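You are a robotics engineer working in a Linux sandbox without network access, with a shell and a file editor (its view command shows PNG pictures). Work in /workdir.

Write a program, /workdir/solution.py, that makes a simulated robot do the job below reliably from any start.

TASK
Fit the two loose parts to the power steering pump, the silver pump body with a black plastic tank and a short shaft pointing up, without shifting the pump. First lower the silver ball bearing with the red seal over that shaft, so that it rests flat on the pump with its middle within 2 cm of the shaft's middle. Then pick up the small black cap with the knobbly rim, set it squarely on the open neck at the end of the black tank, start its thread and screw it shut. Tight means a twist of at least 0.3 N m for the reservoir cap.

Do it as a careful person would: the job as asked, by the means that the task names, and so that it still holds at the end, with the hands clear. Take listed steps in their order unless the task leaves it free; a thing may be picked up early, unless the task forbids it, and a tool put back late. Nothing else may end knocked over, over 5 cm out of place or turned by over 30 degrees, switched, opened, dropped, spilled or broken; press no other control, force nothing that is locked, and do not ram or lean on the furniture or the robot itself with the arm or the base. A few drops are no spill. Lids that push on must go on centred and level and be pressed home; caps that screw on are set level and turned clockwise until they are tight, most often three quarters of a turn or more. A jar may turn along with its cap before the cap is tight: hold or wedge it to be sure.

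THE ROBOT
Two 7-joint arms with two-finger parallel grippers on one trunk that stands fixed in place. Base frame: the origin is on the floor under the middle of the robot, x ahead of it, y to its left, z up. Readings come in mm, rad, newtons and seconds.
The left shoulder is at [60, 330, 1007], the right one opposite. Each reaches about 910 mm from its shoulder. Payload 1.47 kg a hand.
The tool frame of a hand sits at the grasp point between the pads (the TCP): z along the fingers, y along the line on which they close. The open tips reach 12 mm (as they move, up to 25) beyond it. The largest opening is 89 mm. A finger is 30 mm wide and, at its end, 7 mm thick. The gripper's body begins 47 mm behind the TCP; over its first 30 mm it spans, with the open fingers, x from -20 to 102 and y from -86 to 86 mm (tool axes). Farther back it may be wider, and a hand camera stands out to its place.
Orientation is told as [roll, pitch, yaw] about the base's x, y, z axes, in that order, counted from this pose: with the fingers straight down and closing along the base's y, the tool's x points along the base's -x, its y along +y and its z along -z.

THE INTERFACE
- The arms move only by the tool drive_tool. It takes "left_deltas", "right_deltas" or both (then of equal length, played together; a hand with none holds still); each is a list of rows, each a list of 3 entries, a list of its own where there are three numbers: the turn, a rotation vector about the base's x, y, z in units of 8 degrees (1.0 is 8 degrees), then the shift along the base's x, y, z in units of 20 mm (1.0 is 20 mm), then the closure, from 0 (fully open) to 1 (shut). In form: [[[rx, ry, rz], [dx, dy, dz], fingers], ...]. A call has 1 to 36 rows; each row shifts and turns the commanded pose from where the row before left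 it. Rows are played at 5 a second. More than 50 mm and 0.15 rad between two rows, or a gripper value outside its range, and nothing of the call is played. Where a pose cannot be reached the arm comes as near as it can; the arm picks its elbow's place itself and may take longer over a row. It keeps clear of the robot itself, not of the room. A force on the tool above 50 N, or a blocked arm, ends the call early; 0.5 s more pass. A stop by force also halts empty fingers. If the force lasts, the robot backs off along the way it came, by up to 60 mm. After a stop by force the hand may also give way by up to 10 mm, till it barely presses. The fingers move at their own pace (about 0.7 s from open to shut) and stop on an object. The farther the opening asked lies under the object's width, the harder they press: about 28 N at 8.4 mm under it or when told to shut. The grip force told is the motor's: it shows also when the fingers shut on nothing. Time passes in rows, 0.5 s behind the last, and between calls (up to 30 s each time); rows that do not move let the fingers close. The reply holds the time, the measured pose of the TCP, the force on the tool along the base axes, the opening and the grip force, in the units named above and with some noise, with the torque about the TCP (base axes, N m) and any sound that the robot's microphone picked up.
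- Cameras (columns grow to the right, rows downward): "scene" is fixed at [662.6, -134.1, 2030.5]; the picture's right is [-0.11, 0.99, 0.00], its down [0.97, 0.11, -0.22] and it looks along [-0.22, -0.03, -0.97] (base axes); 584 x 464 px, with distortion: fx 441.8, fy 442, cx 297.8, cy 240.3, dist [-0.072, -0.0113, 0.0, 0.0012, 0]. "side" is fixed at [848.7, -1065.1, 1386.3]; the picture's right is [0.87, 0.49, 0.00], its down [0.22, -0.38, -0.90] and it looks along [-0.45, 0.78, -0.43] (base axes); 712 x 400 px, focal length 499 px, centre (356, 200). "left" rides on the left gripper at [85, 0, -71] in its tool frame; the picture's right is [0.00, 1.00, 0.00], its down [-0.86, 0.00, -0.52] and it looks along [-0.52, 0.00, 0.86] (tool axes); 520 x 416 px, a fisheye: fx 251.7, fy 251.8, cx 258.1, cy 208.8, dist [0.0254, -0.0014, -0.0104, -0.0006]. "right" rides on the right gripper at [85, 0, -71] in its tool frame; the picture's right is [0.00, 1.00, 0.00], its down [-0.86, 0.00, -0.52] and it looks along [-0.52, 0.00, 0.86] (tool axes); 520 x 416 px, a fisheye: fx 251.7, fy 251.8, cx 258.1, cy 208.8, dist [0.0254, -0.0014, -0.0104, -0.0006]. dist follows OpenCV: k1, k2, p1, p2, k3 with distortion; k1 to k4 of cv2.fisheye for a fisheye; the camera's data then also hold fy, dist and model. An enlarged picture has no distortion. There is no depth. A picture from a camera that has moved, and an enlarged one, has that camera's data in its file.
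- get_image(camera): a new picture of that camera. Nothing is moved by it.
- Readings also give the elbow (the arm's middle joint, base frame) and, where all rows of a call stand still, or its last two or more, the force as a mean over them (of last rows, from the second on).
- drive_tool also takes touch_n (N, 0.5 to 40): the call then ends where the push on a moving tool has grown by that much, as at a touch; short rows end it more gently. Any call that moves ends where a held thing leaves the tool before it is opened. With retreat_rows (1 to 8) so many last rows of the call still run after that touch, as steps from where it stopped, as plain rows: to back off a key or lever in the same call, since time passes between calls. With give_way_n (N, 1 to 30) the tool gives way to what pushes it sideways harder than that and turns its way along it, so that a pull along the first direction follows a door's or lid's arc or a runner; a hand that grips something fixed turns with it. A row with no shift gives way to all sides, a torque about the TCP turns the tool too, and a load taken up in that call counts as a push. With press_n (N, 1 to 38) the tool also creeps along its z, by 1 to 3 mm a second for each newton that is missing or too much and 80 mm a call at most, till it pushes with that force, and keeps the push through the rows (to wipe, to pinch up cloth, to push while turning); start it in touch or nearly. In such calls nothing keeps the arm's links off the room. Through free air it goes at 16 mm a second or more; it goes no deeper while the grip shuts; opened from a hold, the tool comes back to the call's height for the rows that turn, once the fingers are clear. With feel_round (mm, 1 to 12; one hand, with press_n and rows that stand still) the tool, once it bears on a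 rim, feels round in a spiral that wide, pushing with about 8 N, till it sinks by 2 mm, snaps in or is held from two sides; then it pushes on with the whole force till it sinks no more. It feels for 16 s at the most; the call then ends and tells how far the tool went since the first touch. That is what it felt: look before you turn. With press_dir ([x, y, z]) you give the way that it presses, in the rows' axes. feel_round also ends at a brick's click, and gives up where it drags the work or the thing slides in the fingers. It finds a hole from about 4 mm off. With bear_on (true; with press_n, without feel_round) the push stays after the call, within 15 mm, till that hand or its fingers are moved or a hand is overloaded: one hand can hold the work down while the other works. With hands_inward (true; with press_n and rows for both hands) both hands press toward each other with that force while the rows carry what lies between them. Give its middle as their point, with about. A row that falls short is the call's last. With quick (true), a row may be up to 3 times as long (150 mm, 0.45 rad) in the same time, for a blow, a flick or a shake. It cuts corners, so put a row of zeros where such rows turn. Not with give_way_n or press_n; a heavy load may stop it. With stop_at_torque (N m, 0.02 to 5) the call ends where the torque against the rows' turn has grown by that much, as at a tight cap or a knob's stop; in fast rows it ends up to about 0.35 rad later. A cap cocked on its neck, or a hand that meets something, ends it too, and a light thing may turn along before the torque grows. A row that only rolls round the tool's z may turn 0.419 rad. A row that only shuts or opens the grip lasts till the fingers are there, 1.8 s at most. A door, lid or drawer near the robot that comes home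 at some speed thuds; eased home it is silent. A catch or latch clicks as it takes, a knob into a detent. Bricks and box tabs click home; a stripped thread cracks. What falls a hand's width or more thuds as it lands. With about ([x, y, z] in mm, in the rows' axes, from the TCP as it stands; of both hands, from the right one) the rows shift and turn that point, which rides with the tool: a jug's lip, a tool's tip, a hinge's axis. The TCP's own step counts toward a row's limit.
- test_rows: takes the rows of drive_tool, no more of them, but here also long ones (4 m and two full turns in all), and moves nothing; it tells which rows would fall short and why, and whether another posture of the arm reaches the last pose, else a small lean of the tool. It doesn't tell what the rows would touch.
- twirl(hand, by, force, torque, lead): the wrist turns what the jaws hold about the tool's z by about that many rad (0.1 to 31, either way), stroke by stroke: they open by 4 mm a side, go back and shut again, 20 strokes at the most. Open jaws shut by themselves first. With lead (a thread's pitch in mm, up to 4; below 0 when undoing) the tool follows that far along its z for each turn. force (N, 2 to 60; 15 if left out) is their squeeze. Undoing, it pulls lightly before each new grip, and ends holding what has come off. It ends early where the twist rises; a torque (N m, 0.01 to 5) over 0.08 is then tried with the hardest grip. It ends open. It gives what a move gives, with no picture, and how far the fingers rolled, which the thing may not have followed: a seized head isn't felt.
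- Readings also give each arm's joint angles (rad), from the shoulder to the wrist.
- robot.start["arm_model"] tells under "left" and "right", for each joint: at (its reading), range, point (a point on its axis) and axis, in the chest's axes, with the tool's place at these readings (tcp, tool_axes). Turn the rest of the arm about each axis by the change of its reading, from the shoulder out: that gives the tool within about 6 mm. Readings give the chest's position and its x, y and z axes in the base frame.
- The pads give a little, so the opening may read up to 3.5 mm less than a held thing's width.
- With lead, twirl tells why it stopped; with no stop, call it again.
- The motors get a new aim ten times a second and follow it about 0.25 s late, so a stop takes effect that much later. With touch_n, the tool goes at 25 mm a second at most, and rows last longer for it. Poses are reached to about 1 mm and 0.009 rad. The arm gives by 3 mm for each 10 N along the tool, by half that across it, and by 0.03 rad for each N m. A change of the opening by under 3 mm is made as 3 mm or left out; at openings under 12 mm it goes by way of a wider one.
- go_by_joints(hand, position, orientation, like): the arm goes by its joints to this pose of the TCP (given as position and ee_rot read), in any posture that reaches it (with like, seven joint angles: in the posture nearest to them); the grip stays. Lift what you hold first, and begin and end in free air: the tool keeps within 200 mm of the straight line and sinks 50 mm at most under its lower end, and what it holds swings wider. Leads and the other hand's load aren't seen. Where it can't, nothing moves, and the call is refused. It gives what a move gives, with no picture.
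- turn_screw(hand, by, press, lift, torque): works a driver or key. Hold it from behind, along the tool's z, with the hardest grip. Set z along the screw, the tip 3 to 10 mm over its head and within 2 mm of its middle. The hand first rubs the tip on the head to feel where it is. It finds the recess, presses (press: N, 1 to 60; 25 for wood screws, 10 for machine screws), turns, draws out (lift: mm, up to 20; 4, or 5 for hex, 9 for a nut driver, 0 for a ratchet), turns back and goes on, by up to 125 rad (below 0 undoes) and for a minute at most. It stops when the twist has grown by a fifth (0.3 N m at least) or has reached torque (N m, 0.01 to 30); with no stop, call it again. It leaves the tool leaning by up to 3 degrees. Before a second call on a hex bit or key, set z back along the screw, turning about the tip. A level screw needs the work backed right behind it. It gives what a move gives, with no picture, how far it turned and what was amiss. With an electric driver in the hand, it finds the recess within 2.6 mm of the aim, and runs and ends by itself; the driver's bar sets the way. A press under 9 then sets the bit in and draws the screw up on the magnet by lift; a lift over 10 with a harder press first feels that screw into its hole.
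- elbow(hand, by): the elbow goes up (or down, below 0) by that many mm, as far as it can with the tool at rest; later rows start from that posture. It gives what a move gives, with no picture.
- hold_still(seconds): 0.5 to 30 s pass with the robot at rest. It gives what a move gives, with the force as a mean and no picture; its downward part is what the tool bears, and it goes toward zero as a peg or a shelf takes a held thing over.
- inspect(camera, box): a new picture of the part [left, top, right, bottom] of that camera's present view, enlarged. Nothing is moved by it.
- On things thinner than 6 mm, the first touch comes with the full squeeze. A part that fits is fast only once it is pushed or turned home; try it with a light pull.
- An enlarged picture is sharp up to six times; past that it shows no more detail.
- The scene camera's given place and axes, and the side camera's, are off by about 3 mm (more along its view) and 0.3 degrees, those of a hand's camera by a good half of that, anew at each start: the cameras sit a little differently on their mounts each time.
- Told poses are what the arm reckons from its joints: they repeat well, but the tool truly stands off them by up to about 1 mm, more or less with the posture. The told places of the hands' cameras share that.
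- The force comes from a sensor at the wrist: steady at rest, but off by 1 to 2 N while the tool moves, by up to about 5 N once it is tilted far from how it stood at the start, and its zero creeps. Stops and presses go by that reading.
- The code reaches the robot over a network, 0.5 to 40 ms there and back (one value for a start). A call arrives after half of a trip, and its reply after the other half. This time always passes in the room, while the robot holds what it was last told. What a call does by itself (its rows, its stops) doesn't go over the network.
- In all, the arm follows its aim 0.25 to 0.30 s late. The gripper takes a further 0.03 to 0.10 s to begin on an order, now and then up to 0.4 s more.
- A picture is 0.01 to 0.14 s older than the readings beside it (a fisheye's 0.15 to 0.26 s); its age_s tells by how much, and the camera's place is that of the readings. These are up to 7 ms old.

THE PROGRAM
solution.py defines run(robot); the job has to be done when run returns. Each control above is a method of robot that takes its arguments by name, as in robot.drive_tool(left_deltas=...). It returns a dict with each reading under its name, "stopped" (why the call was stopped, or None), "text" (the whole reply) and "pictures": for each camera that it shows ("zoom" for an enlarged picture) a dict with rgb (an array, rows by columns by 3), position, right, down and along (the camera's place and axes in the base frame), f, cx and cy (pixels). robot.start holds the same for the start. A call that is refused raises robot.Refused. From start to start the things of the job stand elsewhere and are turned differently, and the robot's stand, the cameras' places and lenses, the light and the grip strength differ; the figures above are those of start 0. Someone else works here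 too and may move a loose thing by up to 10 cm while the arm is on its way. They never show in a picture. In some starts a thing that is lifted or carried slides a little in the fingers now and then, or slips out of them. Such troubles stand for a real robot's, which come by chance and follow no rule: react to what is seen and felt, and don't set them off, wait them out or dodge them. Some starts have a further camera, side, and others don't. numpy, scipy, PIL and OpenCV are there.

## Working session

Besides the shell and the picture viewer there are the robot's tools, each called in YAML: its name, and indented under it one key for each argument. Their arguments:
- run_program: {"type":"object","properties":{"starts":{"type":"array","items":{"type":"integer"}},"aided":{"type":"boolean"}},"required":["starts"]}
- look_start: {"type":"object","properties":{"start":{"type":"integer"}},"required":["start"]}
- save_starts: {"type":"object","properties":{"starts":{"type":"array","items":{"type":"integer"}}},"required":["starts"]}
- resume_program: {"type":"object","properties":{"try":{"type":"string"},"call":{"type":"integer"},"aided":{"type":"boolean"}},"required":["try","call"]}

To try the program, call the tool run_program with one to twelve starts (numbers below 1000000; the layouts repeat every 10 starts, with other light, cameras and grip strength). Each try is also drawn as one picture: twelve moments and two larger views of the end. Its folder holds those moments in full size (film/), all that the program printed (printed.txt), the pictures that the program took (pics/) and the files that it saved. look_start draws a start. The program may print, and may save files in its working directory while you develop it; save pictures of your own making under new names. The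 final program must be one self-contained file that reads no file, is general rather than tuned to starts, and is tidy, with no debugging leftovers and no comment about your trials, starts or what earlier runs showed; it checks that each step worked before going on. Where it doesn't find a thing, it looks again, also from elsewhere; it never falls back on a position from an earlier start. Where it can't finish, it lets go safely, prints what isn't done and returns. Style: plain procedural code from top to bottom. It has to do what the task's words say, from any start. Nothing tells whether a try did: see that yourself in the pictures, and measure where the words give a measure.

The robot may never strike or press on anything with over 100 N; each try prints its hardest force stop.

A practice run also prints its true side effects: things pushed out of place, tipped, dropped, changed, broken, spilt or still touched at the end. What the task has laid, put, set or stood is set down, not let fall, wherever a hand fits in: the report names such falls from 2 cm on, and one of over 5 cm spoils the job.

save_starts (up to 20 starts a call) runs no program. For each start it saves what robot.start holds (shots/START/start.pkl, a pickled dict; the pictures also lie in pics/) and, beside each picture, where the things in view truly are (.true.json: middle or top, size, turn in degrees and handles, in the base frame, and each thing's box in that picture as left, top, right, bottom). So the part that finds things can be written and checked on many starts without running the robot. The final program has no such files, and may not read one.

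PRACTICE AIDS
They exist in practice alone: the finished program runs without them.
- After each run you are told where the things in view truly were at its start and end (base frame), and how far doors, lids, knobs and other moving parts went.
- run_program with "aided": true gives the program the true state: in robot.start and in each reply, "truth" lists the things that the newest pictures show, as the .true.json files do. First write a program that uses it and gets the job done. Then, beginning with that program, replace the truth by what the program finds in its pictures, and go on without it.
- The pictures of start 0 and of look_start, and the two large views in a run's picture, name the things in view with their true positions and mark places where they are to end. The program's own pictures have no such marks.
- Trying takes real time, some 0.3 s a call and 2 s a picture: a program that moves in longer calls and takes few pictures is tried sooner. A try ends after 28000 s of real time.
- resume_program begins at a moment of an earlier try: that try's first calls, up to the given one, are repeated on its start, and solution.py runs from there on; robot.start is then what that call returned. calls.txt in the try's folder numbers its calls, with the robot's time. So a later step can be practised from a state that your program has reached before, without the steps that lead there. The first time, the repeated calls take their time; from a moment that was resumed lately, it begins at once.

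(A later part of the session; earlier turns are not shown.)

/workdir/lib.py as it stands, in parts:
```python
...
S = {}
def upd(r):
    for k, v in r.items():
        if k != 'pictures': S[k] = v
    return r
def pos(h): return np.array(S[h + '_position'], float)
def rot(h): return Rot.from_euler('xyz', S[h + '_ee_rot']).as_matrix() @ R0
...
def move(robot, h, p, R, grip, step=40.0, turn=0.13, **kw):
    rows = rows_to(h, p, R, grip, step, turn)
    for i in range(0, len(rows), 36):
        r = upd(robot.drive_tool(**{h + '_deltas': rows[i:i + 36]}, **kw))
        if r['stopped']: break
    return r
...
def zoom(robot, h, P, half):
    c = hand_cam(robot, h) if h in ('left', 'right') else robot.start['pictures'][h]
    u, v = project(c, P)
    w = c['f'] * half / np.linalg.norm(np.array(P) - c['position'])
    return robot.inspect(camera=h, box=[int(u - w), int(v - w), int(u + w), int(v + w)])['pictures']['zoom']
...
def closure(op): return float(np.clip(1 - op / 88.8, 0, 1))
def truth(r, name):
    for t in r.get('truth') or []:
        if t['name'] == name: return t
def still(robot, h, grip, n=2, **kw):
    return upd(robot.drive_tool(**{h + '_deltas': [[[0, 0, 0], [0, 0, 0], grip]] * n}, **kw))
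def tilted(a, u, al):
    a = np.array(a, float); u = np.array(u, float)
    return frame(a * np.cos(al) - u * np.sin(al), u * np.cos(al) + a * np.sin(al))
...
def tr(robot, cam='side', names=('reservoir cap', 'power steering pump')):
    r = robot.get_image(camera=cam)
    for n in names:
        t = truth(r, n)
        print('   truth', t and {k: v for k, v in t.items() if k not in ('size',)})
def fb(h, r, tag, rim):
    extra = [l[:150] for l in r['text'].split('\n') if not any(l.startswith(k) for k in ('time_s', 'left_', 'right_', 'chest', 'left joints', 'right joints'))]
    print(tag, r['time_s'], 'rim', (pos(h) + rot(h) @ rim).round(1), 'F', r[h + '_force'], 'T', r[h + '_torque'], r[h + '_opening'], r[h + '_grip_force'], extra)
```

resume_program:
  try: "005_start0"
  call: 29
  aided: true

```text
start 0: the program ran to its end; ended at 63 s after 13 calls; force stops 0; side effects: none; picture: runs/007_start0/film.png
truly, at the start (base frame, mm): sealed ball bearing middle [754.0, -443.0, 868.0], turned -167.0 degrees; power steering pump middle [696.0, -56.0, 900.0], turned 0.0 degrees; reservoir cap middle [620.0, 220.0, 867.0], turned -90.0 degrees
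truly, at the end (base frame, mm): sealed ball bearing middle [754.0, -443.0, 868.0], turned -167.0 degrees; power steering pump middle [696.0, -57.0, 900.0], turned 0.0 degrees; reservoir cap middle [650.0, 56.0, 904.0], turned -180.0 degrees; bare steel backing plate middle [835.0, 0.0, 865.0], turned -90.0 degrees; pump shaft middle [674.0, -124.0, 953.0], turned to -0.0 degrees (shut 0.0, open 360.0); wire brush middle [835.0, 270.0, 880.0], turned -90.0 degrees; machined pump bracket middle [1031.0, 48.0, 871.0], turned -90.0 degrees; steering hose fitting middle [1041.0, 183.0, 870.0], turned -90.0 degrees
truly, parts that move: pump shaft turns from 0 (shut) to 360 (open) degrees: -0 at the start, -0 to -0 on the way, -0 at the end
 43.7 rim [650.9  48.6 905. ] F [-0.9, 1.8, 2.1] T [0.31, 0.06, 0.01] 43.9 27.9 []
open 45.1 rim [650.2  45.8 905. ] F [-0.2, -1.6, 1.5] T [0.25, 0.05, 0.11] 53.6 0.1 []
turn -50 47.5 rim [649.8  48.3 905. ] F [-0.1, -2.2, 1.8] T [0.31, -0.03, -0.02] 53.6 0.0 []
shut 49.0 rim [650.1  48.4 905. ] F [-0.2, -2.2, 1.8] T [0.34, -0.05, 0.0] 43.7 27.9 []
turn 50 53.6 rim [649.9  48.1 905. ] F [-0.1, -1.7, 1.7] T [0.24, 0.27, 0.11] 43.7 28.3 []
open 55.0 rim [649.8  48.1 905. ] F [-0.4, -1.6, 1.4] T [0.22, 0.03, 0.13] 54.1 0.0 []
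turn -50 57.3 rim [650.   48.2 905.2] F [-0.2, -2.3, 1.7] T [0.32, -0.04, -0.01] 54.1 0.0 []
shut 59.3 rim [650.   48.3 905.2] F [-0.3, -2.2, 1.5] T [0.3, -0.04, 0.02] 43.2 27.8 []
turn 50 60.8 rim [649.9  48.2 905.2] F [-1.4, -1.8, 1.7] T [0.37, -0.16, 0.05] 43.2 27.8 ['stopped in row 3 (left hand): the torque grew by the amount asked; the commanded pose is now the measured one']
 61.8 rim [650.   48.2 905.2] F [-1.1, -2.2, 1.7] T [0.38, -0.2, 0.04] 43.2 27.7 []
open 63.2 rim [650.1  48.2 905.2] F [-0.4, -2.2, 1.6] T [0.31, -0.04, 0.04] 54.1 0.1 []
   truth {'name': 'reservoir cap', 'centre': [650.0, 56.0, 904.0], 'yaw': -180.0, 'tilt': 90, 'foot_top_z': [876.0, 932.0]}
   truth {'name': 'power steering pump', 'centre': [696.0, -57.0, 900.0], 'yaw': 0.0, 'tilt': 90, 'foot_top_z': [860.0, 940.0]}
```

```bash
cd /workdir; cat lib.py > solution.py; cat >> solution.py <<'EOF'
def run(robot):
    h = 'left'
    rim = np.array([6.66, 0, 28.77]); a = np.array([0, -1., 0])
    upd(robot.hold_still(seconds=0.5))
    def phi():
        y = rot(h)[:, 1]; return np.degrees(np.arctan2(-y[2], -y[0]))
    def turn(deg, n, grip, adv=0, hold=0, **kw):
        rows = [[(a * deg / 8 / n).tolist(), (a * adv / 20 / n).tolist(), grip]] * n + [[[0, 0, 0], [0, 0, 0], grip]] * hold
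        r = upd(robot.drive_tool(left_deltas=rows, about=(rot(h) @ rim).tolist(), **kw))
        fb(h, r, 'phi %.1f' % phi(), rim)
        return r
    still(robot, h, closure(54), 3)
    for i in range(2):
        turn(-50, 7, closure(54), adv=-2.5 if i == 0 else 0, hold=2)
        fb(h, still(robot, h, 1, 4), 'shut', rim)
        for k in range(10):
            r = turn(5, 2, 1, hold=3)
            if r['left_torque'][1] > 1.3: break
        tr(robot, 'left')
        zoom(robot, 'right', [650.5, 50, 905], 50)
        fb(h, still(robot, h, closure(54), 3), 'open', rim)
    tr(robot, 'left')
    zoom(robot, 'right', [650.5, 50, 905], 50)
EOF
```

```text
(no output)
```

resume_program:
  try: "005_start0"
  call: 29
  aided: true

```text
start 0: the program ran to its end; ended at 89 s after 34 calls; force stops 0; side effects: none; picture: runs/008_start0/film.png
truly, at the start (base frame, mm): sealed ball bearing middle [754.0, -443.0, 868.0], turned -167.0 degrees; power steering pump middle [696.0, -56.0, 900.0], turned 0.0 degrees; reservoir cap middle [620.0, 220.0, 867.0], turned -90.0 degrees
truly, at the end (base frame, mm): sealed ball bearing middle [754.0, -443.0, 868.0], turned -167.0 degrees; power steering pump middle [696.0, -57.0, 900.0], turned 0.0 degrees; reservoir cap middle [649.0, 56.0, 904.0], turned -180.0 degrees; pump shaft middle [674.0, -124.0, 953.0], turned to -0.0 degrees (shut 0.0, open 360.0); bare steel backing plate middle [835.0, 0.0, 865.0], turned -90.0 degrees; wire brush middle [835.0, 270.0, 880.0], turned -90.0 degrees; machined pump bracket middle [1031.0, 48.0, 871.0], turned -90.0 degrees; steering hose fitting middle [1041.0, 183.0, 870.0], turned -90.0 degrees
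truly, parts that move: pump shaft turns from 0 (shut) to 360 (open) degrees: -0 at the start, -0 to -0 on the way, -0 at the end
0.07] 43.2 27.2 []
phi 5.0 58.4 rim [650.2  48.3 904.9] F [-0.6, -1.8, 1.6] T [0.31, 0.01, 0.09] 43.2 27.3 []
phi 9.9 60.0 rim [650.1  48.1 905. ] F [-0.6, -1.8, 1.4] T [0.29, 0.1, 0.11] 43.2 27.8 []
phi 14.9 61.5 rim [650.2  48.  905. ] F [-0.2, -2.0, 1.7] T [0.18, 0.17, 0.15] 43.2 28.3 []
phi 19.7 63.1 rim [650.2  48.1 905. ] F [-0.1, -1.8, 1.7] T [0.27, 0.27, 0.13] 43.2 27.8 []
phi 24.6 64.9 rim [650.2  48.  905.1] F [-0.9, -1.9, 1.6] T [0.15, 0.32, 0.44] 43.2 28.7 []
   truth {'name': 'reservoir cap', 'centre': [650.0, 56.0, 904.0], 'yaw': -180.0, 'tilt': 90, 'foot_top_z': [878.0, 930.0]}
   truth {'name': 'power steering pump', 'centre': [696.0, -58.0, 900.0], 'yaw': 0.0, 'tilt': 90, 'foot_top_z': [860.0, 940.0]}
open 66.3 rim [650.1  48.  905. ] F [-0.4, -1.7, 1.4] T [0.22, 0.03, 0.16] 54.1 0.1 []
phi -24.8 68.7 rim [649.6  48.5 904.7] F [-0.4, -2.4, 1.7] T [0.31, -0.05, 0.03] 54.1 0.1 []
shut 70.6 rim [649.7  48.6 904.6] F [-0.3, -2.3, 1.7] T [0.31, -0.05, 0.02] 43.2 28.2 []
phi -20.3 72.2 rim [649.6  48.6 904.7] F [0.7, -2.2, 1.6] T [0.25, 0.17, -0.02] 43.2 27.4 []
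phi -15.9 73.8 rim [649.5  48.6 904.8] F [1.5, -2.4, 1.7] T [0.27, 0.42, 0.05] 43.2 27.5 []
phi -11.6 75.3 rim [649.5  48.5 905. ] F [0.8, -2.1, 2.2] T [0.37, 0.81, 0.14] 43.7 28.4 []
phi -6.4 76.9 rim [649.4  48.5 904.5] F [-2.1, -2.0, 1.7] T [0.34, 0.7, 0.11] 43.9 27.8 []
phi -0.9 78.5 rim [649.8  48.5 906. ] F [-0.6, -1.9, 3.4] T [0.26, 0.55, 0.08] 43.9 28.2 []
phi 4.6 80.0 rim [649.7  48.6 904.4] F [1.5, -2.1, 1.6] T [0.27, 0.44, 0.07] 43.7 27.6 []
phi 8.8 81.6 rim [649.8  48.6 904.6] F [0.7, -1.8, 1.6] T [0.28, 0.7, 0.18] 43.2 27.8 []
phi 13.3 83.2 rim [649.8  48.6 903.9] F [1.3, -2.0, 1.6] T [0.34, 0.94, 0.24] 43.7 28.5 []
phi 19.0 84.7 rim [649.1  48.3 905.8] F [-2.0, -1.3, 4.0] T [0.22, 0.67, 0.1] 43.9 28.1 []
phi 24.1 87.1 rim [649.5  48.5 904.4] F [1.0, -1.9, 1.5] T [0.28, 0.53, 0.15] 43.7 27.9 []
   truth {'name': 'reservoir cap', 'centre': [649.0, 56.0, 904.0], 'yaw': -180.0, 'tilt': 90, 'foot_top_z': [876.0, 932.0]}
   truth {'name': 'power steering pump', 'centre': [696.0, -57.0, 900.0], 'yaw': 0.0, 'tilt': 90, 'foot_top_z': [860.0, 940.0]}
open 89.3 rim [650.1  48.3 905.9] F [-0.3, -1.7, 1.5] T [0.23, 0.03, 0.13] 54.5 0.0 []
   truth {'name': 'reservoir cap', 'centre': [649.0, 56.0, 904.0], 'yaw': -180.0, 'tilt': 90, 'foot_top_z': [876.0, 932.0]}
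   truth {'name': 'power steering pump', 'centre': [696.0, -57.0, 900.0], 'yaw': 0.0, 'tilt': 90, 'foot_top_z': [860.0, 940.0]}
```

```bash
cd /workdir; cat > exp.py <<'EOF'
def run(robot):
    h = 'left'
    rim = np.array([6.66, 0, 28.77]); a = np.array([0, -1., 0]); neck = np.array([650.3, 50.4, 905.0]); al = np.radians(25)
    upd(robot.hold_still(seconds=0.5))
    def rimp(): return pos(h) + rot(h) @ rim
    def phi():
        y = rot(h)[:, 1]; return np.degrees(np.arctan2(-y[2], -y[0]))
    def turn(ax, deg, n, grip, adv=0, hold=0, **kw):
        rows = [[(ax * deg / 8 / n).tolist(), (a * adv / 20 / n).tolist(), grip]] * n + [[[0, 0, 0], [0, 0, 0], grip]] * hold
        return upd(robot.drive_tool(left_deltas=rows, about=(rot(h) @ rim).tolist(), **kw))
    def put(P, R, grip, **kw):
        move(robot, h, P - R @ rim, R, grip, **kw); move(robot, h, P - R @ rim, R, grip, **kw)
    def tcap(tag):
        r = robot.get_image(camera='left'); c = truth(r, 'reservoir cap'); p = truth(r, 'power steering pump')
        print(tag, c['centre'], c['yaw'], c['tilt'], c['foot_top_z'], p['centre'], p['yaw'])
    for off, tilt, gap, start, end in CASES:
        T = Rot.from_rotvec(np.radians(tilt)).as_matrix(); ax = T @ a
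        R = T @ Rot.from_rotvec(a * np.radians(start)).as_matrix() @ tilted(a, [0, 0, 1], al)
        put(neck + off + [0, 9, 0], R, 1)
        f0 = np.array(upd(robot.hold_still(seconds=0.5))['left_force'])
        if gap is None: r = upd(robot.drive_tool(left_deltas=[[[0, 0, 0], [0, -0.04, 0], 1]] * 20, touch_n=2)); turn(ax, 0, 1, 1, adv=1.5)
        else: put(neck + off + [0, gap, 0], R, 1)
        r = turn(ax, end - start, 12, 1, hold=2); y0 = rimp()[1]; f1 = np.array(r['left_force']); t1 = r['left_torque']
        r = turn(ax, 0, 7, 1, adv=-7, hold=2)
        print(off, tilt, gap, 'y', y0.round(1), (f1 - f0).round(1), t1, 'pulled', (rimp()[1] - y0).round(1), (np.array(r['left_force']) - f0).round(1))
        if rimp()[1] - y0 < 3: break
    else: return
    turn(ax, 0, 3, 1, adv=5); tcap('engaged')
    total = end - start
    for i in range(8):
        still(robot, h, closure(56), 3)
        put(neck + [0, -1, 0], Rot.from_rotvec(a * np.radians(-25)).as_matrix() @ tilted(a, [0, 0, 1], al), closure(56))
        still(robot, h, 1, 4); out = []
        for k in range(5):
            r = turn(a, 10, 3, 1, hold=2); total += 10; out.append((total, r['left_torque'][1]))
            if r['left_torque'][1] > 0.45: break
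        print(out, [l for l in r['text'].split('\n') if 'sound' in l or 'hear' in l])
        if r['left_torque'][1] > 0.45: break
    still(robot, h, closure(56), 3); tcap('end')
EOF
mk(){ cat lib.py > solution.py; echo "CASES=$1" >> solution.py; cat exp.py >> solution.py; }; declare -f mk > mk.sh
mk "[([o,0,0],[0,0,0],None,-25,25) for o in (9,7,5,4,3,2)]"
```

```text
(no output)
```

resume_program:
  try: "004_start0"
  call: 15
  aided: true

```text
start 0: the program ran to its end; ended at 111 s after 43 calls; force stops 0; side effects: steering pump/cap tipped; steering pump/cap is still touched; picture: runs/009_start0/film.png
truly, at the start (base frame, mm): sealed ball bearing middle [754.0, -443.0, 868.0], turned -167.0 degrees; power steering pump middle [696.0, -56.0, 900.0], turned 0.0 degrees; reservoir cap middle [620.0, 220.0, 867.0], turned -90.0 degrees
truly, at the end (base frame, mm): sealed ball bearing middle [754.0, -443.0, 868.0], turned -167.0 degrees; power steering pump middle [696.0, -58.0, 900.0], turned 0.0 degrees; reservoir cap middle [653.0, 62.0, 905.0], turned 0.0 degrees; bare steel backing plate middle [835.0, 0.0, 865.0], turned -90.0 degrees; pump shaft middle [674.0, -124.0, 953.0], turned to 0.0 degrees (shut 0.0, open 360.0); wire brush middle [835.0, 270.0, 880.0], turned -90.0 degrees; machined pump bracket middle [1031.0, 48.0, 871.0], turned -90.0 degrees; steering hose fitting middle [1041.0, 183.0, 870.0], turned -90.0 degrees
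truly, parts that move: pump shaft turns from 0 (shut) to 360 (open) degrees: 0 at the start, 0 to 0 on the way, 0 at the end
[9, 0, 0] [0, 0, 0] None y 49.2 [1.  3.2 0.4] [0.26, 0.06, 0.09] pulled 5.5 [ 0.1  0.4 -0.4]
[7, 0, 0] [0, 0, 0] None y 49.0 [-0.2  3.1 -0.4] [0.28, 0.03, 0.1] pulled 5.1 [ 0.1  0.7 -0.3]
[5, 0, 0] [0, 0, 0] None y 49.0 [0.4 3.5 0.2] [0.21, 0.04, 0.17] pulled 5.8 [-0.2  0.4 -0.2]
[4, 0, 0] [0, 0, 0] None y 49.2 [0.1 3.1 0.2] [0.23, 0.03, 0.14] pulled 5.7 [ 0.   0.4 -0.1]
[3, 0, 0] [0, 0, 0] None y 49.2 [ 0.8  3.3 -0.9] [0.25, 0.02, 0.18] pulled 5.3 [-0.1  0.7 -0.3]
[2, 0, 0] [0, 0, 0] None y 48.1 [-0.3  4.3  0.3] [0.22, 0.03, 0.14] pulled 5.7 [-0.3  0.6 -0.3]
```

```bash
cd /workdir; . mk.sh; mk "[([0,0,0],[0,0,t],None,-25,25) for t in (16,12,9,6,3)]"
```

```text
(no output)
```

resume_program:
  try: "004_start0"
  call: 15
  aided: true

```text
start 0: the program ran to its end; ended at 83 s after 36 calls; force stops 0; side effects: steering pump/cap tipped; steering pump/cap is still touched; picture: runs/010_start0/film.png
truly, at the start (base frame, mm): sealed ball bearing middle [754.0, -443.0, 868.0], turned -167.0 degrees; power steering pump middle [696.0, -56.0, 900.0], turned 0.0 degrees; reservoir cap middle [620.0, 220.0, 867.0], turned -90.0 degrees
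truly, at the end (base frame, mm): sealed ball bearing middle [754.0, -443.0, 868.0], turned -167.0 degrees; power steering pump middle [696.0, -56.0, 900.0], turned 0.0 degrees; reservoir cap middle [661.0, 80.0, 882.0], turned -87.0 degrees; bare steel backing plate middle [835.0, 0.0, 865.0], turned -90.0 degrees; pump shaft middle [674.0, -123.0, 953.0], turned to 0.0 degrees (shut 0.0, open 360.0); wire brush middle [835.0, 270.0, 880.0], turned -90.0 degrees; machined pump bracket middle [1031.0, 48.0, 871.0], turned -90.0 degrees; steering hose fitting middle [1041.0, 183.0, 870.0], turned -90.0 degrees
truly, parts that move: pump shaft turns from 0 (shut) to 360 (open) degrees: 0 at the start, 0 to 0 on the way, 0 at the end
[0, 0, 0] [0, 0, 16] None y 60.4 [-4.3 -2.5 -9.1] [0.12, 0.07, 0.15] pulled 7.0 [-4.2 -2.2 -8.9]
[0, 0, 0] [0, 0, 12] None y 58.1 [-2.8 -2.6 -3.2] [0.08, 0.08, 0.1] pulled 7.4 [-1.8 -2.  -5.3]
[0, 0, 0] [0, 0, 9] None y 57.8 [-3.6 -2.3 -4.7] [0.09, 0.09, 0.12] pulled 8.1 [-2.1 -2.  -4.9]
[0, 0, 0] [0, 0, 6] None y 57.3 [-2.1 -1.4 -4.8] [0.11, 0.02, 0.16] pulled 6.3 [-2.2 -3.1 -4.3]
[0, 0, 0] [0, 0, 3] None y 58.8 [-2.5 -3.3 -6.5] [0.16, 0.04, 0.12] pulled 8.1 [-2.  -2.9 -7.4]
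```

```bash
cd /workdir; . mk.sh; mk "[([0,0,0],[0,0,0],g,0,30) for g in (4,3,2,1,0,-1,-2,-3)]"
```

```text
(no output)
```

resume_program:
  try: "004_start0"
  call: 15
  aided: true

```text
start 0: the program ran to its end; ended at 109 s after 57 calls; force stops 0; side effects: steering pump/cap tipped; picture: runs/011_start0/film.png
truly, at the start (base frame, mm): sealed ball bearing middle [754.0, -443.0, 868.0], turned -167.0 degrees; power steering pump middle [696.0, -56.0, 900.0], turned 0.0 degrees; reservoir cap middle [620.0, 220.0, 867.0], turned -90.0 degrees
truly, at the end (base frame, mm): sealed ball bearing middle [754.0, -443.0, 868.0], turned -167.0 degrees; power steering pump middle [695.0, -56.0, 900.0], turned 0.0 degrees; reservoir cap middle [769.0, 10.0, 882.0], turned -33.0 degrees; bare steel backing plate middle [835.0, 0.0, 865.0], turned -90.0 degrees; pump shaft middle [674.0, -122.0, 953.0], turned to -0.0 degrees (shut 0.0, open 360.0); wire brush middle [835.0, 270.0, 880.0], turned -90.0 degrees; machined pump bracket middle [1031.0, 48.0, 871.0], turned -90.0 degrees; steering hose fitting middle [1041.0, 183.0, 870.0], turned -90.0 degrees
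truly, parts that move: pump shaft turns from 0 (shut) to 360 (open) degrees: 0 at the start, 0 to 0 on the way, -0 at the end
[0, 0, 0] [0, 0, 0] 4 y 53.9 [-0.1  0.1 -0.3] [0.24, 0.04, 0.14] pulled 7.2 [ 0.   0.2 -0.2]
[0, 0, 0] [0, 0, 0] 3 y 53.5 [0.1 0.3 0. ] [0.24, 0.06, 0.12] pulled 6.9 [ 0.1  0.3 -0.1]
[0, 0, 0] [0, 0, 0] 2 y 51.6 [0.  0.5 0. ] [0.22, 0.05, 0.15] pulled 7.1 [-0.1  0.1 -0.1]
[0, 0, 0] [0, 0, 0] 1 y 52.1 [-0.1  0.2 -0.1] [0.2, 0.04, 0.16] pulled 6.6 [-0.3  0.2 -0.2]
[0, 0, 0] [0, 0, 0] 0 y 49.8 [-0.1  0.5  0.1] [0.2, 0.04, 0.17] pulled 7.1 [0.2 0.2 0. ]
[0, 0, 0] [0, 0, 0] -1 y 49.6 [-0.1  0.3 -0.1] [0.23, 0.02, 0.15] pulled 6.7 [ 0.   0.  -0.2]
[0, 0, 0] [0, 0, 0] -2 y 48.0 [-0.2  0.2 -0.2] [0.22, 0.04, 0.15] pulled 6.8 [-0.2  0.1 -0.1]
[0, 0, 0] [0, 0, 0] -3 y 47.3 [-0.1  0.9 -0.7] [0.2, 0.01, 0.19] pulled 6.8 [ 0.1  0.4 -0.3]
```

```bash
cd /workdir; ls runs/011_start0/film; python3 - <<'EOF'
import cv2,glob,numpy as np
rows=[]
for r in ['009','010','011']:
    ims=[]
    for f in sorted(glob.glob(f'runs/{r}_start0/film/*.png'))[1::2]:
        im=cv2.imread(f); im=cv2.resize(im[305:405,320:440],None,fx=2.6,fy=2.6,interpolation=cv2.INTER_CUBIC)
        cv2.putText(im,r+' '+f.split('/')[-1],(3,14),0,0.5,(0,255,255),1); ims.append(im)
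    rows.append(np.hstack(ims))
cv2.imwrite('v/a.png',np.vstack(rows))
EOF
```

```text
00_22s.png
01_27s.png
02_39s.png
03_46s.png
04_54s.png
05_60s.png
06_75s.png
07_81s.png
08_88s.png
09_96s.png
10_109s.png
11_109s.png
```

View /workdir/v/a.png

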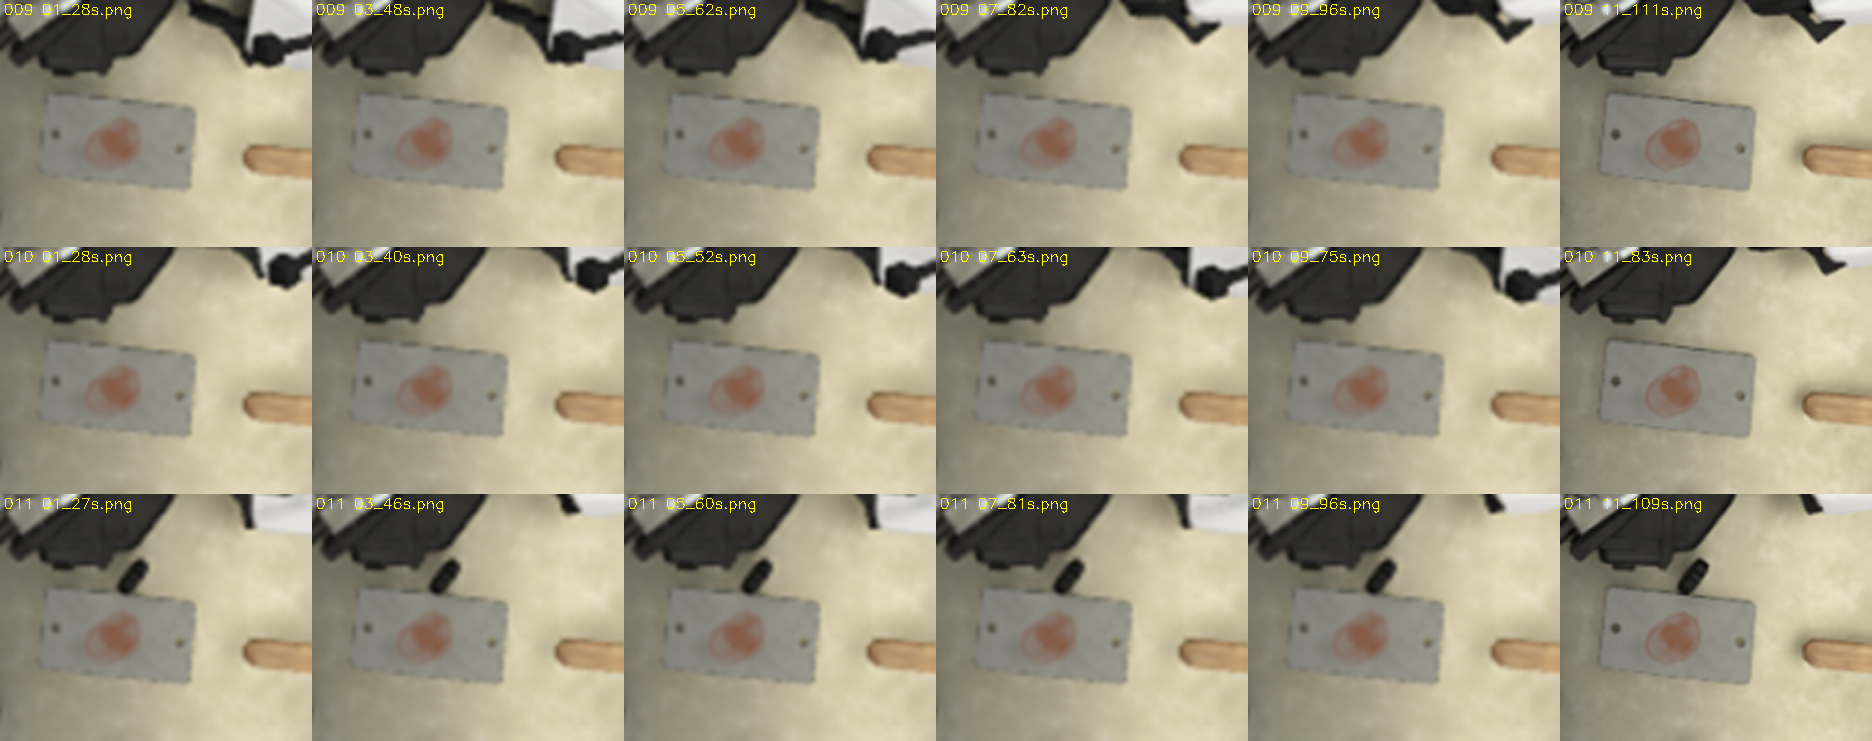

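```bash
cd /workdir; for r in 009 010 011; do echo $r; sed -n 5,19p runs/${r}_start0/calls.txt | tr '\n' ';'; echo; ls runs/${r}_start0/pics | tr '\n' ' '; echo; done; python3 - <<'EOF'
import cv2,glob,numpy as np
rows=[]
for r in ['009','010','011']:
    ims=[]
    for f in sorted(glob.glob(f'runs/{r}_start0/film/*.png'))[:4]:
        im=cv2.imread(f); im=cv2.resize(im[255:385,300:460],None,fx=2.6,fy=2.6,interpolation=cv2.INTER_CUBIC)
        cv2.putText(im,r+' '+f.split('/')[-1],(3,14),0,0.5,(0,255,255),1); ims.append(im)
    rows.append(np.hstack(ims))
cv2.imwrite('v/a.png',np.vstack(rows))
EOF
```

```text
009
5 12.9 s drive_tool;6 12.9 s inspect;7 14.6 s drive_tool;8 14.6 s inspect;9 14.7 s inspect;10 15.9 s drive_tool;11 19.4 s drive_tool;12 19.5 s inspect;13 22.4 s drive_tool;14 22.4 s inspect;15 25.6 s drive_tool;16 26.6 s hold_still;17 28.0 s drive_tool;18 28.8 s drive_tool;19 29.8 s hold_still;

010
5 12.9 s drive_tool;6 12.9 s inspect;7 14.6 s drive_tool;8 14.6 s inspect;9 14.7 s inspect;10 15.9 s drive_tool;11 19.4 s drive_tool;12 19.5 s inspect;13 22.4 s drive_tool;14 22.4 s inspect;15 25.8 s drive_tool;16 26.8 s hold_still;17 28.1 s drive_tool;18 28.9 s drive_tool;19 29.9 s hold_still;

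011
5 12.9 s drive_tool;6 12.9 s inspect;7 14.6 s drive_tool;8 14.6 s inspect;9 14.7 s inspect;10 15.9 s drive_tool;11 19.4 s drive_tool;12 19.5 s inspect;13 22.4 s drive_tool;14 22.4 s inspect;15 24.9 s drive_tool;16 26.0 s hold_still;17 26.7 s drive_tool;18 27.5 s drive_tool;19 28.5 s hold_still;
ls: cannot access 'runs/009_start0/pics': No such file or directory
ls: cannot access 'runs/010_start0/pics': No such file or directory
ls: cannot access 'runs/011_start0/pics': No such file or directory
```

View /workdir/v/a.png

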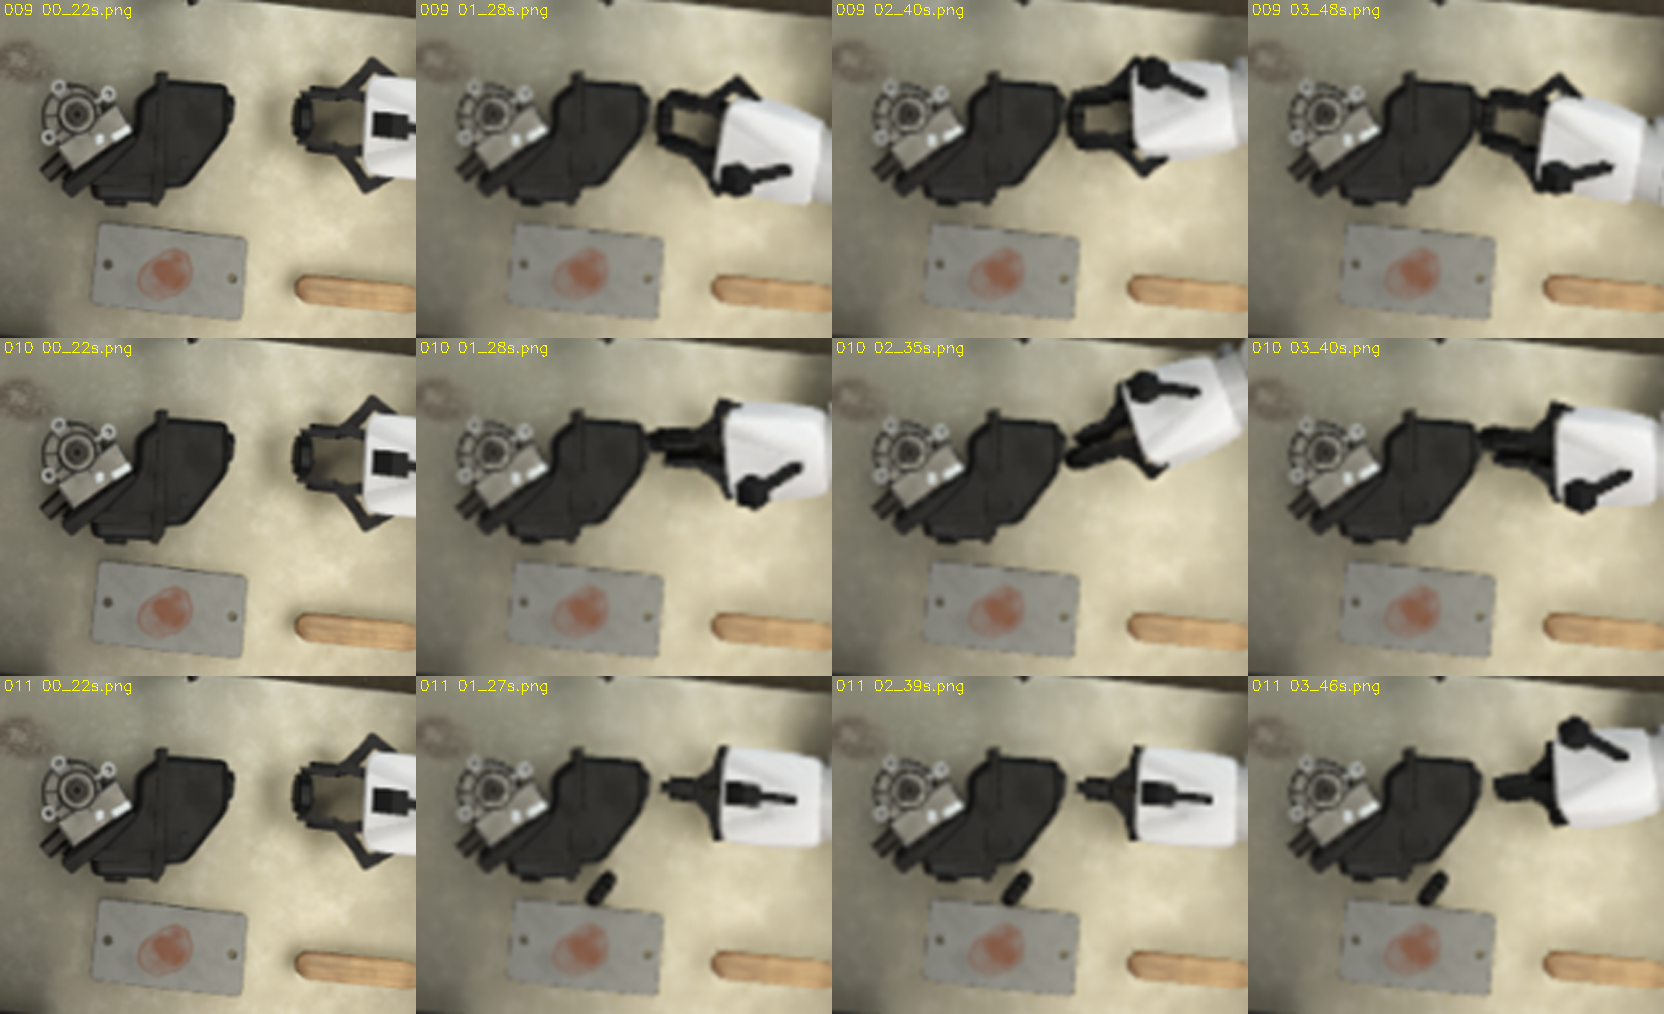

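```bash
cd /workdir; cat > exp.py <<'EOF'
def run(robot):
    h = 'left'
    rim = np.array([6.66, 0, 28.77]); a = np.array([0, -1., 0]); neck = np.array([650.3, 50.4, 905.0]); al = np.radians(25)
    upd(robot.hold_still(seconds=0.5))
    def rimp(): return pos(h) + rot(h) @ rim
    def turn(ax, deg, n, grip, adv=0, hold=0, **kw):
        rows = [[(ax * deg / 8 / n).tolist(), (a * adv / 20 / n).tolist(), grip]] * n + [[[0, 0, 0], [0, 0, 0], grip]] * hold
        return upd(robot.drive_tool(left_deltas=rows, about=(rot(h) @ rim).tolist(), **kw))
    def put(P, R, grip, **kw):
        move(robot, h, P - R @ rim, R, grip, **kw); still(robot, h, grip, 2); move(robot, h, P - R @ rim, R, grip, **kw)
    def tcap(tag):
        r = robot.get_image(camera='left'); c = truth(r, 'reservoir cap'); p = truth(r, 'power steering pump')
        print(tag, c['centre'], c['yaw'], c['tilt'], c['foot_top_z'], p['centre'], p['yaw'])
    for off, tilt, depth, start, end in CASES:
        if S['left_opening'] < 40: print('lost'); return
        T = Rot.from_rotvec(np.radians(tilt)).as_matrix(); ax = T @ a
        R = T @ Rot.from_rotvec(a * np.radians(start)).as_matrix() @ tilted(a, [0, 0, 1], al)
        put(neck + off + [0, 9, 0], R, 1)
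        f0 = np.array(upd(robot.hold_still(seconds=0.5))['left_force'])
        turn(ax, 0, 10, 1, adv=rimp()[1] - neck[1] + depth, hold=2); p0 = rimp(); f2 = np.array(S['left_force'])
        r = turn(ax, end - start, 12, 1, hold=2); y0 = rimp()[1]; f1 = np.array(r['left_force']); t1 = r['left_torque']; p1 = rimp()
        r = turn(ax, 0, 7, 1, adv=-5 - max(depth, 0), hold=2)
        print(off, tilt, depth, p0.round(1), (f2 - f0).round(1), '->', p1.round(1), (f1 - f0).round(1), t1[1], 'pulled', (rimp()[1] - y0).round(1), (np.array(r['left_force']) - f0).round(1))
        if rimp()[1] - y0 < 2.5: break
    else: return
    turn(ax, 0, 3, 1, adv=5); tcap('engaged')
    total = end - start
    for i in range(8):
        still(robot, h, closure(56), 3)
        put(neck + [0, -1, 0], Rot.from_rotvec(a * np.radians(-25)).as_matrix() @ tilted(a, [0, 0, 1], al), closure(56))
        still(robot, h, 1, 4); out = []
        for k in range(5):
            r = turn(a, 10, 3, 1, hold=2); total += 10; out.append((total, r['left_torque'][1]))
            if r['left_torque'][1] > 0.45: break
        print(out, [l for l in r['text'].split('\n') if 'sound' in l or 'hear' in l])
        if r['left_torque'][1] > 0.45: break
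    still(robot, h, closure(56), 3); tcap('end')
EOF
. mk.sh; mk "[([0,0,0],[0,0,0],g,0,30) for g in (-2,-1,0,1,2,3,4,5,6,7,8)]"
```

```text
(no output)
```

resume_program:
  try: "005_start0"
  call: 16
  aided: true

```text
start 0: the program ran to its end; ended at 82 s after 37 calls; force stops 0; side effects: none; picture: runs/012_start0/film.png
truly, at the start (base frame, mm): sealed ball bearing middle [754.0, -443.0, 868.0], turned -167.0 degrees; power steering pump middle [696.0, -56.0, 900.0], turned 0.0 degrees; reservoir cap middle [620.0, 220.0, 867.0], turned -90.0 degrees
truly, at the end (base frame, mm): sealed ball bearing middle [754.0, -443.0, 868.0], turned -167.0 degrees; power steering pump middle [695.0, -55.0, 900.0], turned 0.0 degrees; reservoir cap middle [650.0, 59.0, 904.0], turned 180.0 degrees; pump shaft middle [673.0, -121.0, 953.0], turned to 0.0 degrees (shut 0.0, open 360.0); bare steel backing plate middle [835.0, 0.0, 865.0], turned -90.0 degrees; wire brush middle [835.0, 270.0, 880.0], turned -90.0 degrees; machined pump bracket middle [1031.0, 48.0, 871.0], turned -90.0 degrees; steering hose fitting middle [1041.0, 183.0, 870.0], turned -90.0 degrees
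truly, parts that move: pump shaft turns from 0 (shut) to 360 (open) degrees: 0 at the start, 0 to 0 on the way, 0 at the end
[0, 0, 0] [0, 0, 0] -2 [649.9  53.5 905. ] [ 0.   0.  -0.2] -> [649.9  53.1 905.2] [-0.1  0.2 -0.2] 0.05 pulled 5.1 [-0.1  0.3 -0.5]
[0, 0, 0] [0, 0, 0] -1 [649.8  50.8 904.8] [ 0.  -0.5 -0.6] -> [649.8  50.4 904.7] [ 1.5 -2.5 -2.1] 0.08 pulled 0.7 [ 2.3 -6.  -2.7]
engaged [650.0, 60.0, 904.0] 0.0 90 [873.0, 935.0] [695.0, -55.0, 900.0] 0.0
[(40, -0.01), (50, 0.01), (60, 0.01), (70, 0.06), (80, 0.06)] []
[(90, 0.13), (100, 0.28), (110, 0.6)] []
end [650.0, 59.0, 904.0] 180.0 90 [873.0, 935.0] [695.0, -55.0, 900.0] 0.0
```

```bash
cd /workdir; . mk.sh; mk "[([-o,0,-0.5],[0,0,0],0.5,0,30) for o in (4,3.5,3,2.5,2,1.5,1,0.5,0)]"
```

```text
(no output)
```

resume_program:
  try: "005_start0"
  call: 16
  aided: true

```text
start 0: the program ran to its end; ended at 83 s after 37 calls; force stops 0; side effects: none; picture: runs/013_start0/film.png
truly, at the start (base frame, mm): sealed ball bearing middle [754.0, -443.0, 868.0], turned -167.0 degrees; power steering pump middle [696.0, -56.0, 900.0], turned 0.0 degrees; reservoir cap middle [620.0, 220.0, 867.0], turned -90.0 degrees
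truly, at the end (base frame, mm): sealed ball bearing middle [754.0, -443.0, 868.0], turned -167.0 degrees; power steering pump middle [695.0, -56.0, 900.0], turned 0.0 degrees; reservoir cap middle [650.0, 58.0, 904.0], turned -180.0 degrees; bare steel backing plate middle [835.0, 0.0, 865.0], turned -90.0 degrees; pump shaft middle [674.0, -122.0, 953.0], turned to -0.0 degrees (shut 0.0, open 360.0); wire brush middle [835.0, 270.0, 880.0], turned -90.0 degrees; machined pump bracket middle [1031.0, 48.0, 871.0], turned -90.0 degrees; steering hose fitting middle [1041.0, 183.0, 870.0], turned -90.0 degrees
truly, parts that move: pump shaft turns from 0 (shut) to 360 (open) degrees: 0 at the start, 0 to 0 on the way, -0 at the end
[-4, 0, -0.5] [0, 0, 0] 0.5 [646.1  49.8 904.1] [ 0.   0.1 -0.2] -> [646.2  49.3 904.1] [-0.2  0.4 -0.3] 0.06 pulled 5.9 [-0.1  0.2 -0.4]
[-3.5, 0, -0.5] [0, 0, 0] 0.5 [648.8  50.9 905.1] [1.9 2.3 0.2] -> [647.9  50.3 905. ] [ 0.1  3.  -0.2] 0.09 pulled 0.1 [ 3.8 -3.6 -1.5]
engaged [647.0, 58.0, 904.0] 1.0 90 [874.0, 934.0] [694.0, -56.0, 900.0] 1.0
[(40, -0.01), (50, -0.02), (60, 0.03), (70, 0.06), (80, 0.06)] []
[(90, 0.08), (100, 0.3), (110, 0.63)] []
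end [650.0, 58.0, 904.0] -180.0 90 [873.0, 935.0] [695.0, -56.0, 900.0] 0.0
```

```bash
cd /workdir; . mk.sh; mk "[([0,0,-0.5],[0,0,t],0.5-0.2*t,0,30) for t in (12,10,8,6,5,4,3,2)]"
```

```text
(no output)
```

resume_program:
  try: "005_start0"
  call: 16
  aided: true

```text
start 0: the program ran to its end; ended at 133 s after 57 calls; force stops 0; side effects: steering pump/cap tipped; steering pump/cap is still touched; picture: runs/014_start0/film.png
truly, at the start (base frame, mm): sealed ball bearing middle [754.0, -443.0, 868.0], turned -167.0 degrees; power steering pump middle [696.0, -56.0, 900.0], turned 0.0 degrees; reservoir cap middle [620.0, 220.0, 867.0], turned -90.0 degrees
truly, at the end (base frame, mm): sealed ball bearing middle [754.0, -443.0, 868.0], turned -167.0 degrees; power steering pump middle [695.0, -56.0, 900.0], turned 0.0 degrees; reservoir cap middle [656.0, 64.0, 894.0], turned -7.0 degrees; bare steel backing plate middle [835.0, 0.0, 865.0], turned -90.0 degrees; pump shaft middle [674.0, -123.0, 953.0], turned to -0.0 degrees (shut 0.0, open 360.0); wire brush middle [835.0, 270.0, 880.0], turned -90.0 degrees; machined pump bracket middle [1031.0, 48.0, 871.0], turned -90.0 degrees; steering hose fitting middle [1041.0, 183.0, 870.0], turned -90.0 degrees
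truly, parts that move: pump shaft turns from 0 (shut) to 360 (open) degrees: 0 at the start, 0 to 0 on the way, -0 at the end
[0, 0, -0.5] [0, 0, 12] -1.9000000000000004 [650.5  53.8 904.6] [0.  2.5 0. ] -> [650.3  52.5 904.9] [-0.1  0.5 -0.1] 0.1 pulled 5.0 [-0.2  0.4 -0.5]
[0, 0, -0.5] [0, 0, 10] -1.5 [651.   53.2 904.7] [-0.4  2.1  0. ] -> [650.8  52.5 905. ] [-0.2  0.2 -0.3] 0.06 pulled 4.9 [-0.1  0.2 -0.2]
[0, 0, -0.5] [0, 0, 8] -1.1 [650.4  52.5 904.8] [-0.7  2.9  0.4] -> [650.3  51.3 906.5] [0.3 1.4 2.6] 0.02 pulled 4.7 [-0.2  0.5 -0.3]
[0, 0, -0.5] [0, 0, 6] -0.7000000000000002 [650.3  52.1 903.6] [0.1 0.  0.1] -> [650.7  51.2 904.3] [ 0.1  0.3 -0.3] 0.05 pulled 5.2 [ 0.   0.3 -0.2]
[0, 0, -0.5] [0, 0, 5] -0.5 [651.2  50.9 903.9] [ 0.1  0.1 -0.1] -> [650.8  50.8 904.3] [-0.1  0.3 -0.3] 0.06 pulled 4.7 [-0.1  0.2 -0.3]
[0, 0, -0.5] [0, 0, 4] -0.30000000000000004 [650.4  50.6 904.7] [0.  0.1 0. ] -> [650.6  50.5 904.3] [ 0.   0.2 -0.1] 0.06 pulled 5.3 [ 0.   0.3 -0.5]
[0, 0, -0.5] [0, 0, 3] -0.10000000000000009 [650.1  51.3 904.9] [-0.1  0.   0.1] -> [650.3  50.7 904.9] [-0.2  0.4 -0.1] 0.03 pulled 5.0 [ 0.   0.4 -0.2]
[0, 0, -0.5] [0, 0, 2] 0.09999999999999998 [651.4  50.2 905. ] [ 0.1  0.1 -0.1] -> [651.2  50.  905.1] [ 0.2  0.3 -0.3] 0.04 pulled 4.8 [ 0.2  0.1 -0.4]
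```

```bash
cd /workdir; cat lib.py > solution.py; cat >> solution.py <<'EOF'
def run(robot):
    h = 'left'; upd(robot.start)
    R = tilted([0, -1, 0], [0, 0, 1], np.radians(25))
    cmd = np.array([650., 120, 960])
    move(robot, h, cmd + [0, 0, 100], R, 0)
    c = cmd + [0, 0, 100]
    def step(d, n=1, hold=0):
        nonlocal c
        c = c + d
        upd(robot.drive_tool(left_deltas=[[[0, 0, 0], (np.array(d) / 20 / n).tolist(), 0]] * n + [[[0, 0, 0], [0, 0, 0], 0]] * hold))
        return (pos(h) - c).round(1).tolist()
    print('down', step([0, 0, -100], 5), np.degrees(Rot.from_matrix(rot(h) @ R.T).as_rotvec()).round(2))
    print('still', [step([0, 0, 0], 3) for i in range(3)])
    for ax in range(3):
        e = np.eye(3)[ax]
        print(ax, '+', [step(e * 0.5, 1, 1) for i in range(6)])
        print(ax, '-', [step(-e * 0.5, 1, 1) for i in range(6)])
        print(ax, '+5', step(e * 5, 2, 1), step(e*0, 3), step(-e * 5, 2, 1), step(e*0, 3), step(e * 20, 4, 1), step(-e * 20, 4, 1), np.degrees(Rot.from_matrix(rot(h) @ R.T).as_rotvec()).round(2))
EOF
```

```text
(no output)
```

run_program:
  starts: [0]
  aided: true

```text
start 0: the program ran to its end; ended at 67 s after 59 calls; force stops 0; side effects: none; picture: runs/015_start0/film.png
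truly, at the start (base frame, mm): sealed ball bearing middle [754.0, -443.0, 868.0], turned -167.0 degrees; power steering pump middle [696.0, -56.0, 900.0], turned 0.0 degrees; reservoir cap middle [620.0, 220.0, 867.0], turned -90.0 degrees
truly, at the end (base frame, mm): sealed ball bearing middle [754.0, -443.0, 868.0], turned -167.0 degrees; power steering pump middle [696.0, -56.0, 900.0], turned 0.0 degrees; reservoir cap middle [620.0, 220.0, 867.0], turned -90.0 degrees; wire brush middle [835.0, 270.0, 880.0], turned -90.0 degrees; bare steel backing plate middle [835.0, 0.0, 865.0], turned -90.0 degrees; pump shaft middle [674.0, -122.0, 953.0], turned to 0.0 degrees (shut 0.0, open 360.0); steering hose fitting middle [1041.0, 183.0, 870.0], turned -90.0 degrees; machined pump bracket middle [1031.0, 48.0, 871.0], turned -90.0 degrees; sponge middle [835.0, 510.0, 876.0]; marked bag middle [1043.0, 324.0, 867.0], turned -90.0 degrees
truly, parts that move: pump shaft turns from 0 (shut) to 360 (open) degrees: 0 at the start, 0 to 0 on the way, 0 at the end
down [0.3, -1.1, 0.3] [-0.09 -0.12 -0.24]
still [[0.3, -1.1, 0.4], [0.3, -1.1, 0.3], [0.3, -1.1, 0.3]]
0 + [[-0.2, -1.1, 0.3], [0.3, -0.9, 0.4], [-0.2, -0.9, 0.5], [0.4, -1.1, 0.4], [-0.2, -1.1, 0.5], [0.4, -0.9, 0.5]]
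0 - [[0.8, -0.9, 0.6], [0.2, -0.8, 0.7], [0.7, -0.8, 0.6], [0.0, -0.8, 0.4], [0.6, -0.8, 0.4], [0.1, -1.2, 0.5]]
0 +5 [0.2, -0.4, 0.4] [0.0, -0.5, 0.6] [0.3, -0.7, 0.6] [0.3, -0.8, 0.4] [-0.4, -0.6, 0.6] [0.3, -0.9, 0.4] [-0.09 -0.12 -0.24]
1 + [[0.1, -0.5, 0.5], [0.1, -1.1, 0.5], [-0.1, -0.5, 0.7], [-0.1, -1.0, 0.7], [-0.1, -0.6, 0.5], [-0.1, -1.1, 0.5]]
1 - [[-0.1, -0.6, 0.5], [0.2, -1.3, 0.7], [0.2, -0.6, 0.7], [0.2, -1.0, 0.7], [0.2, -0.3, 0.6], [0.4, -1.1, 0.7]]
1 +5 [-0.4, -1.0, 0.7] [-0.3, -1.1, 0.6] [0.3, -0.6, 0.6] [0.3, -0.5, 0.7] [0.1, -0.2, 0.4] [0.4, -1.1, 0.2] [-0.09 -0.12 -0.24]
2 + [[0.1, -0.9, 0.7], [0.0, -0.9, 0.0], [0.0, -0.6, 0.5], [0.0, -0.6, -0.1], [0.3, -0.6, 0.6], [0.3, -0.6, 0.1]]
2 - [[0.3, -0.6, 0.6], [0.1, -0.8, 0.2], [0.2, -0.8, 0.9], [0.0, -0.6, 0.3], [0.1, -0.6, 0.9], [0.0, -0.9, 0.1]]
2 +5 [0.1, -0.7, 0.2] [0.1, -0.7, 0.1] [0.1, -0.9, -0.2] [0.1, -0.8, 0.0] [0.1, -0.8, 0.0] [0.3, -0.6, 0.1] [-0.09 -0.12 -0.13]
```

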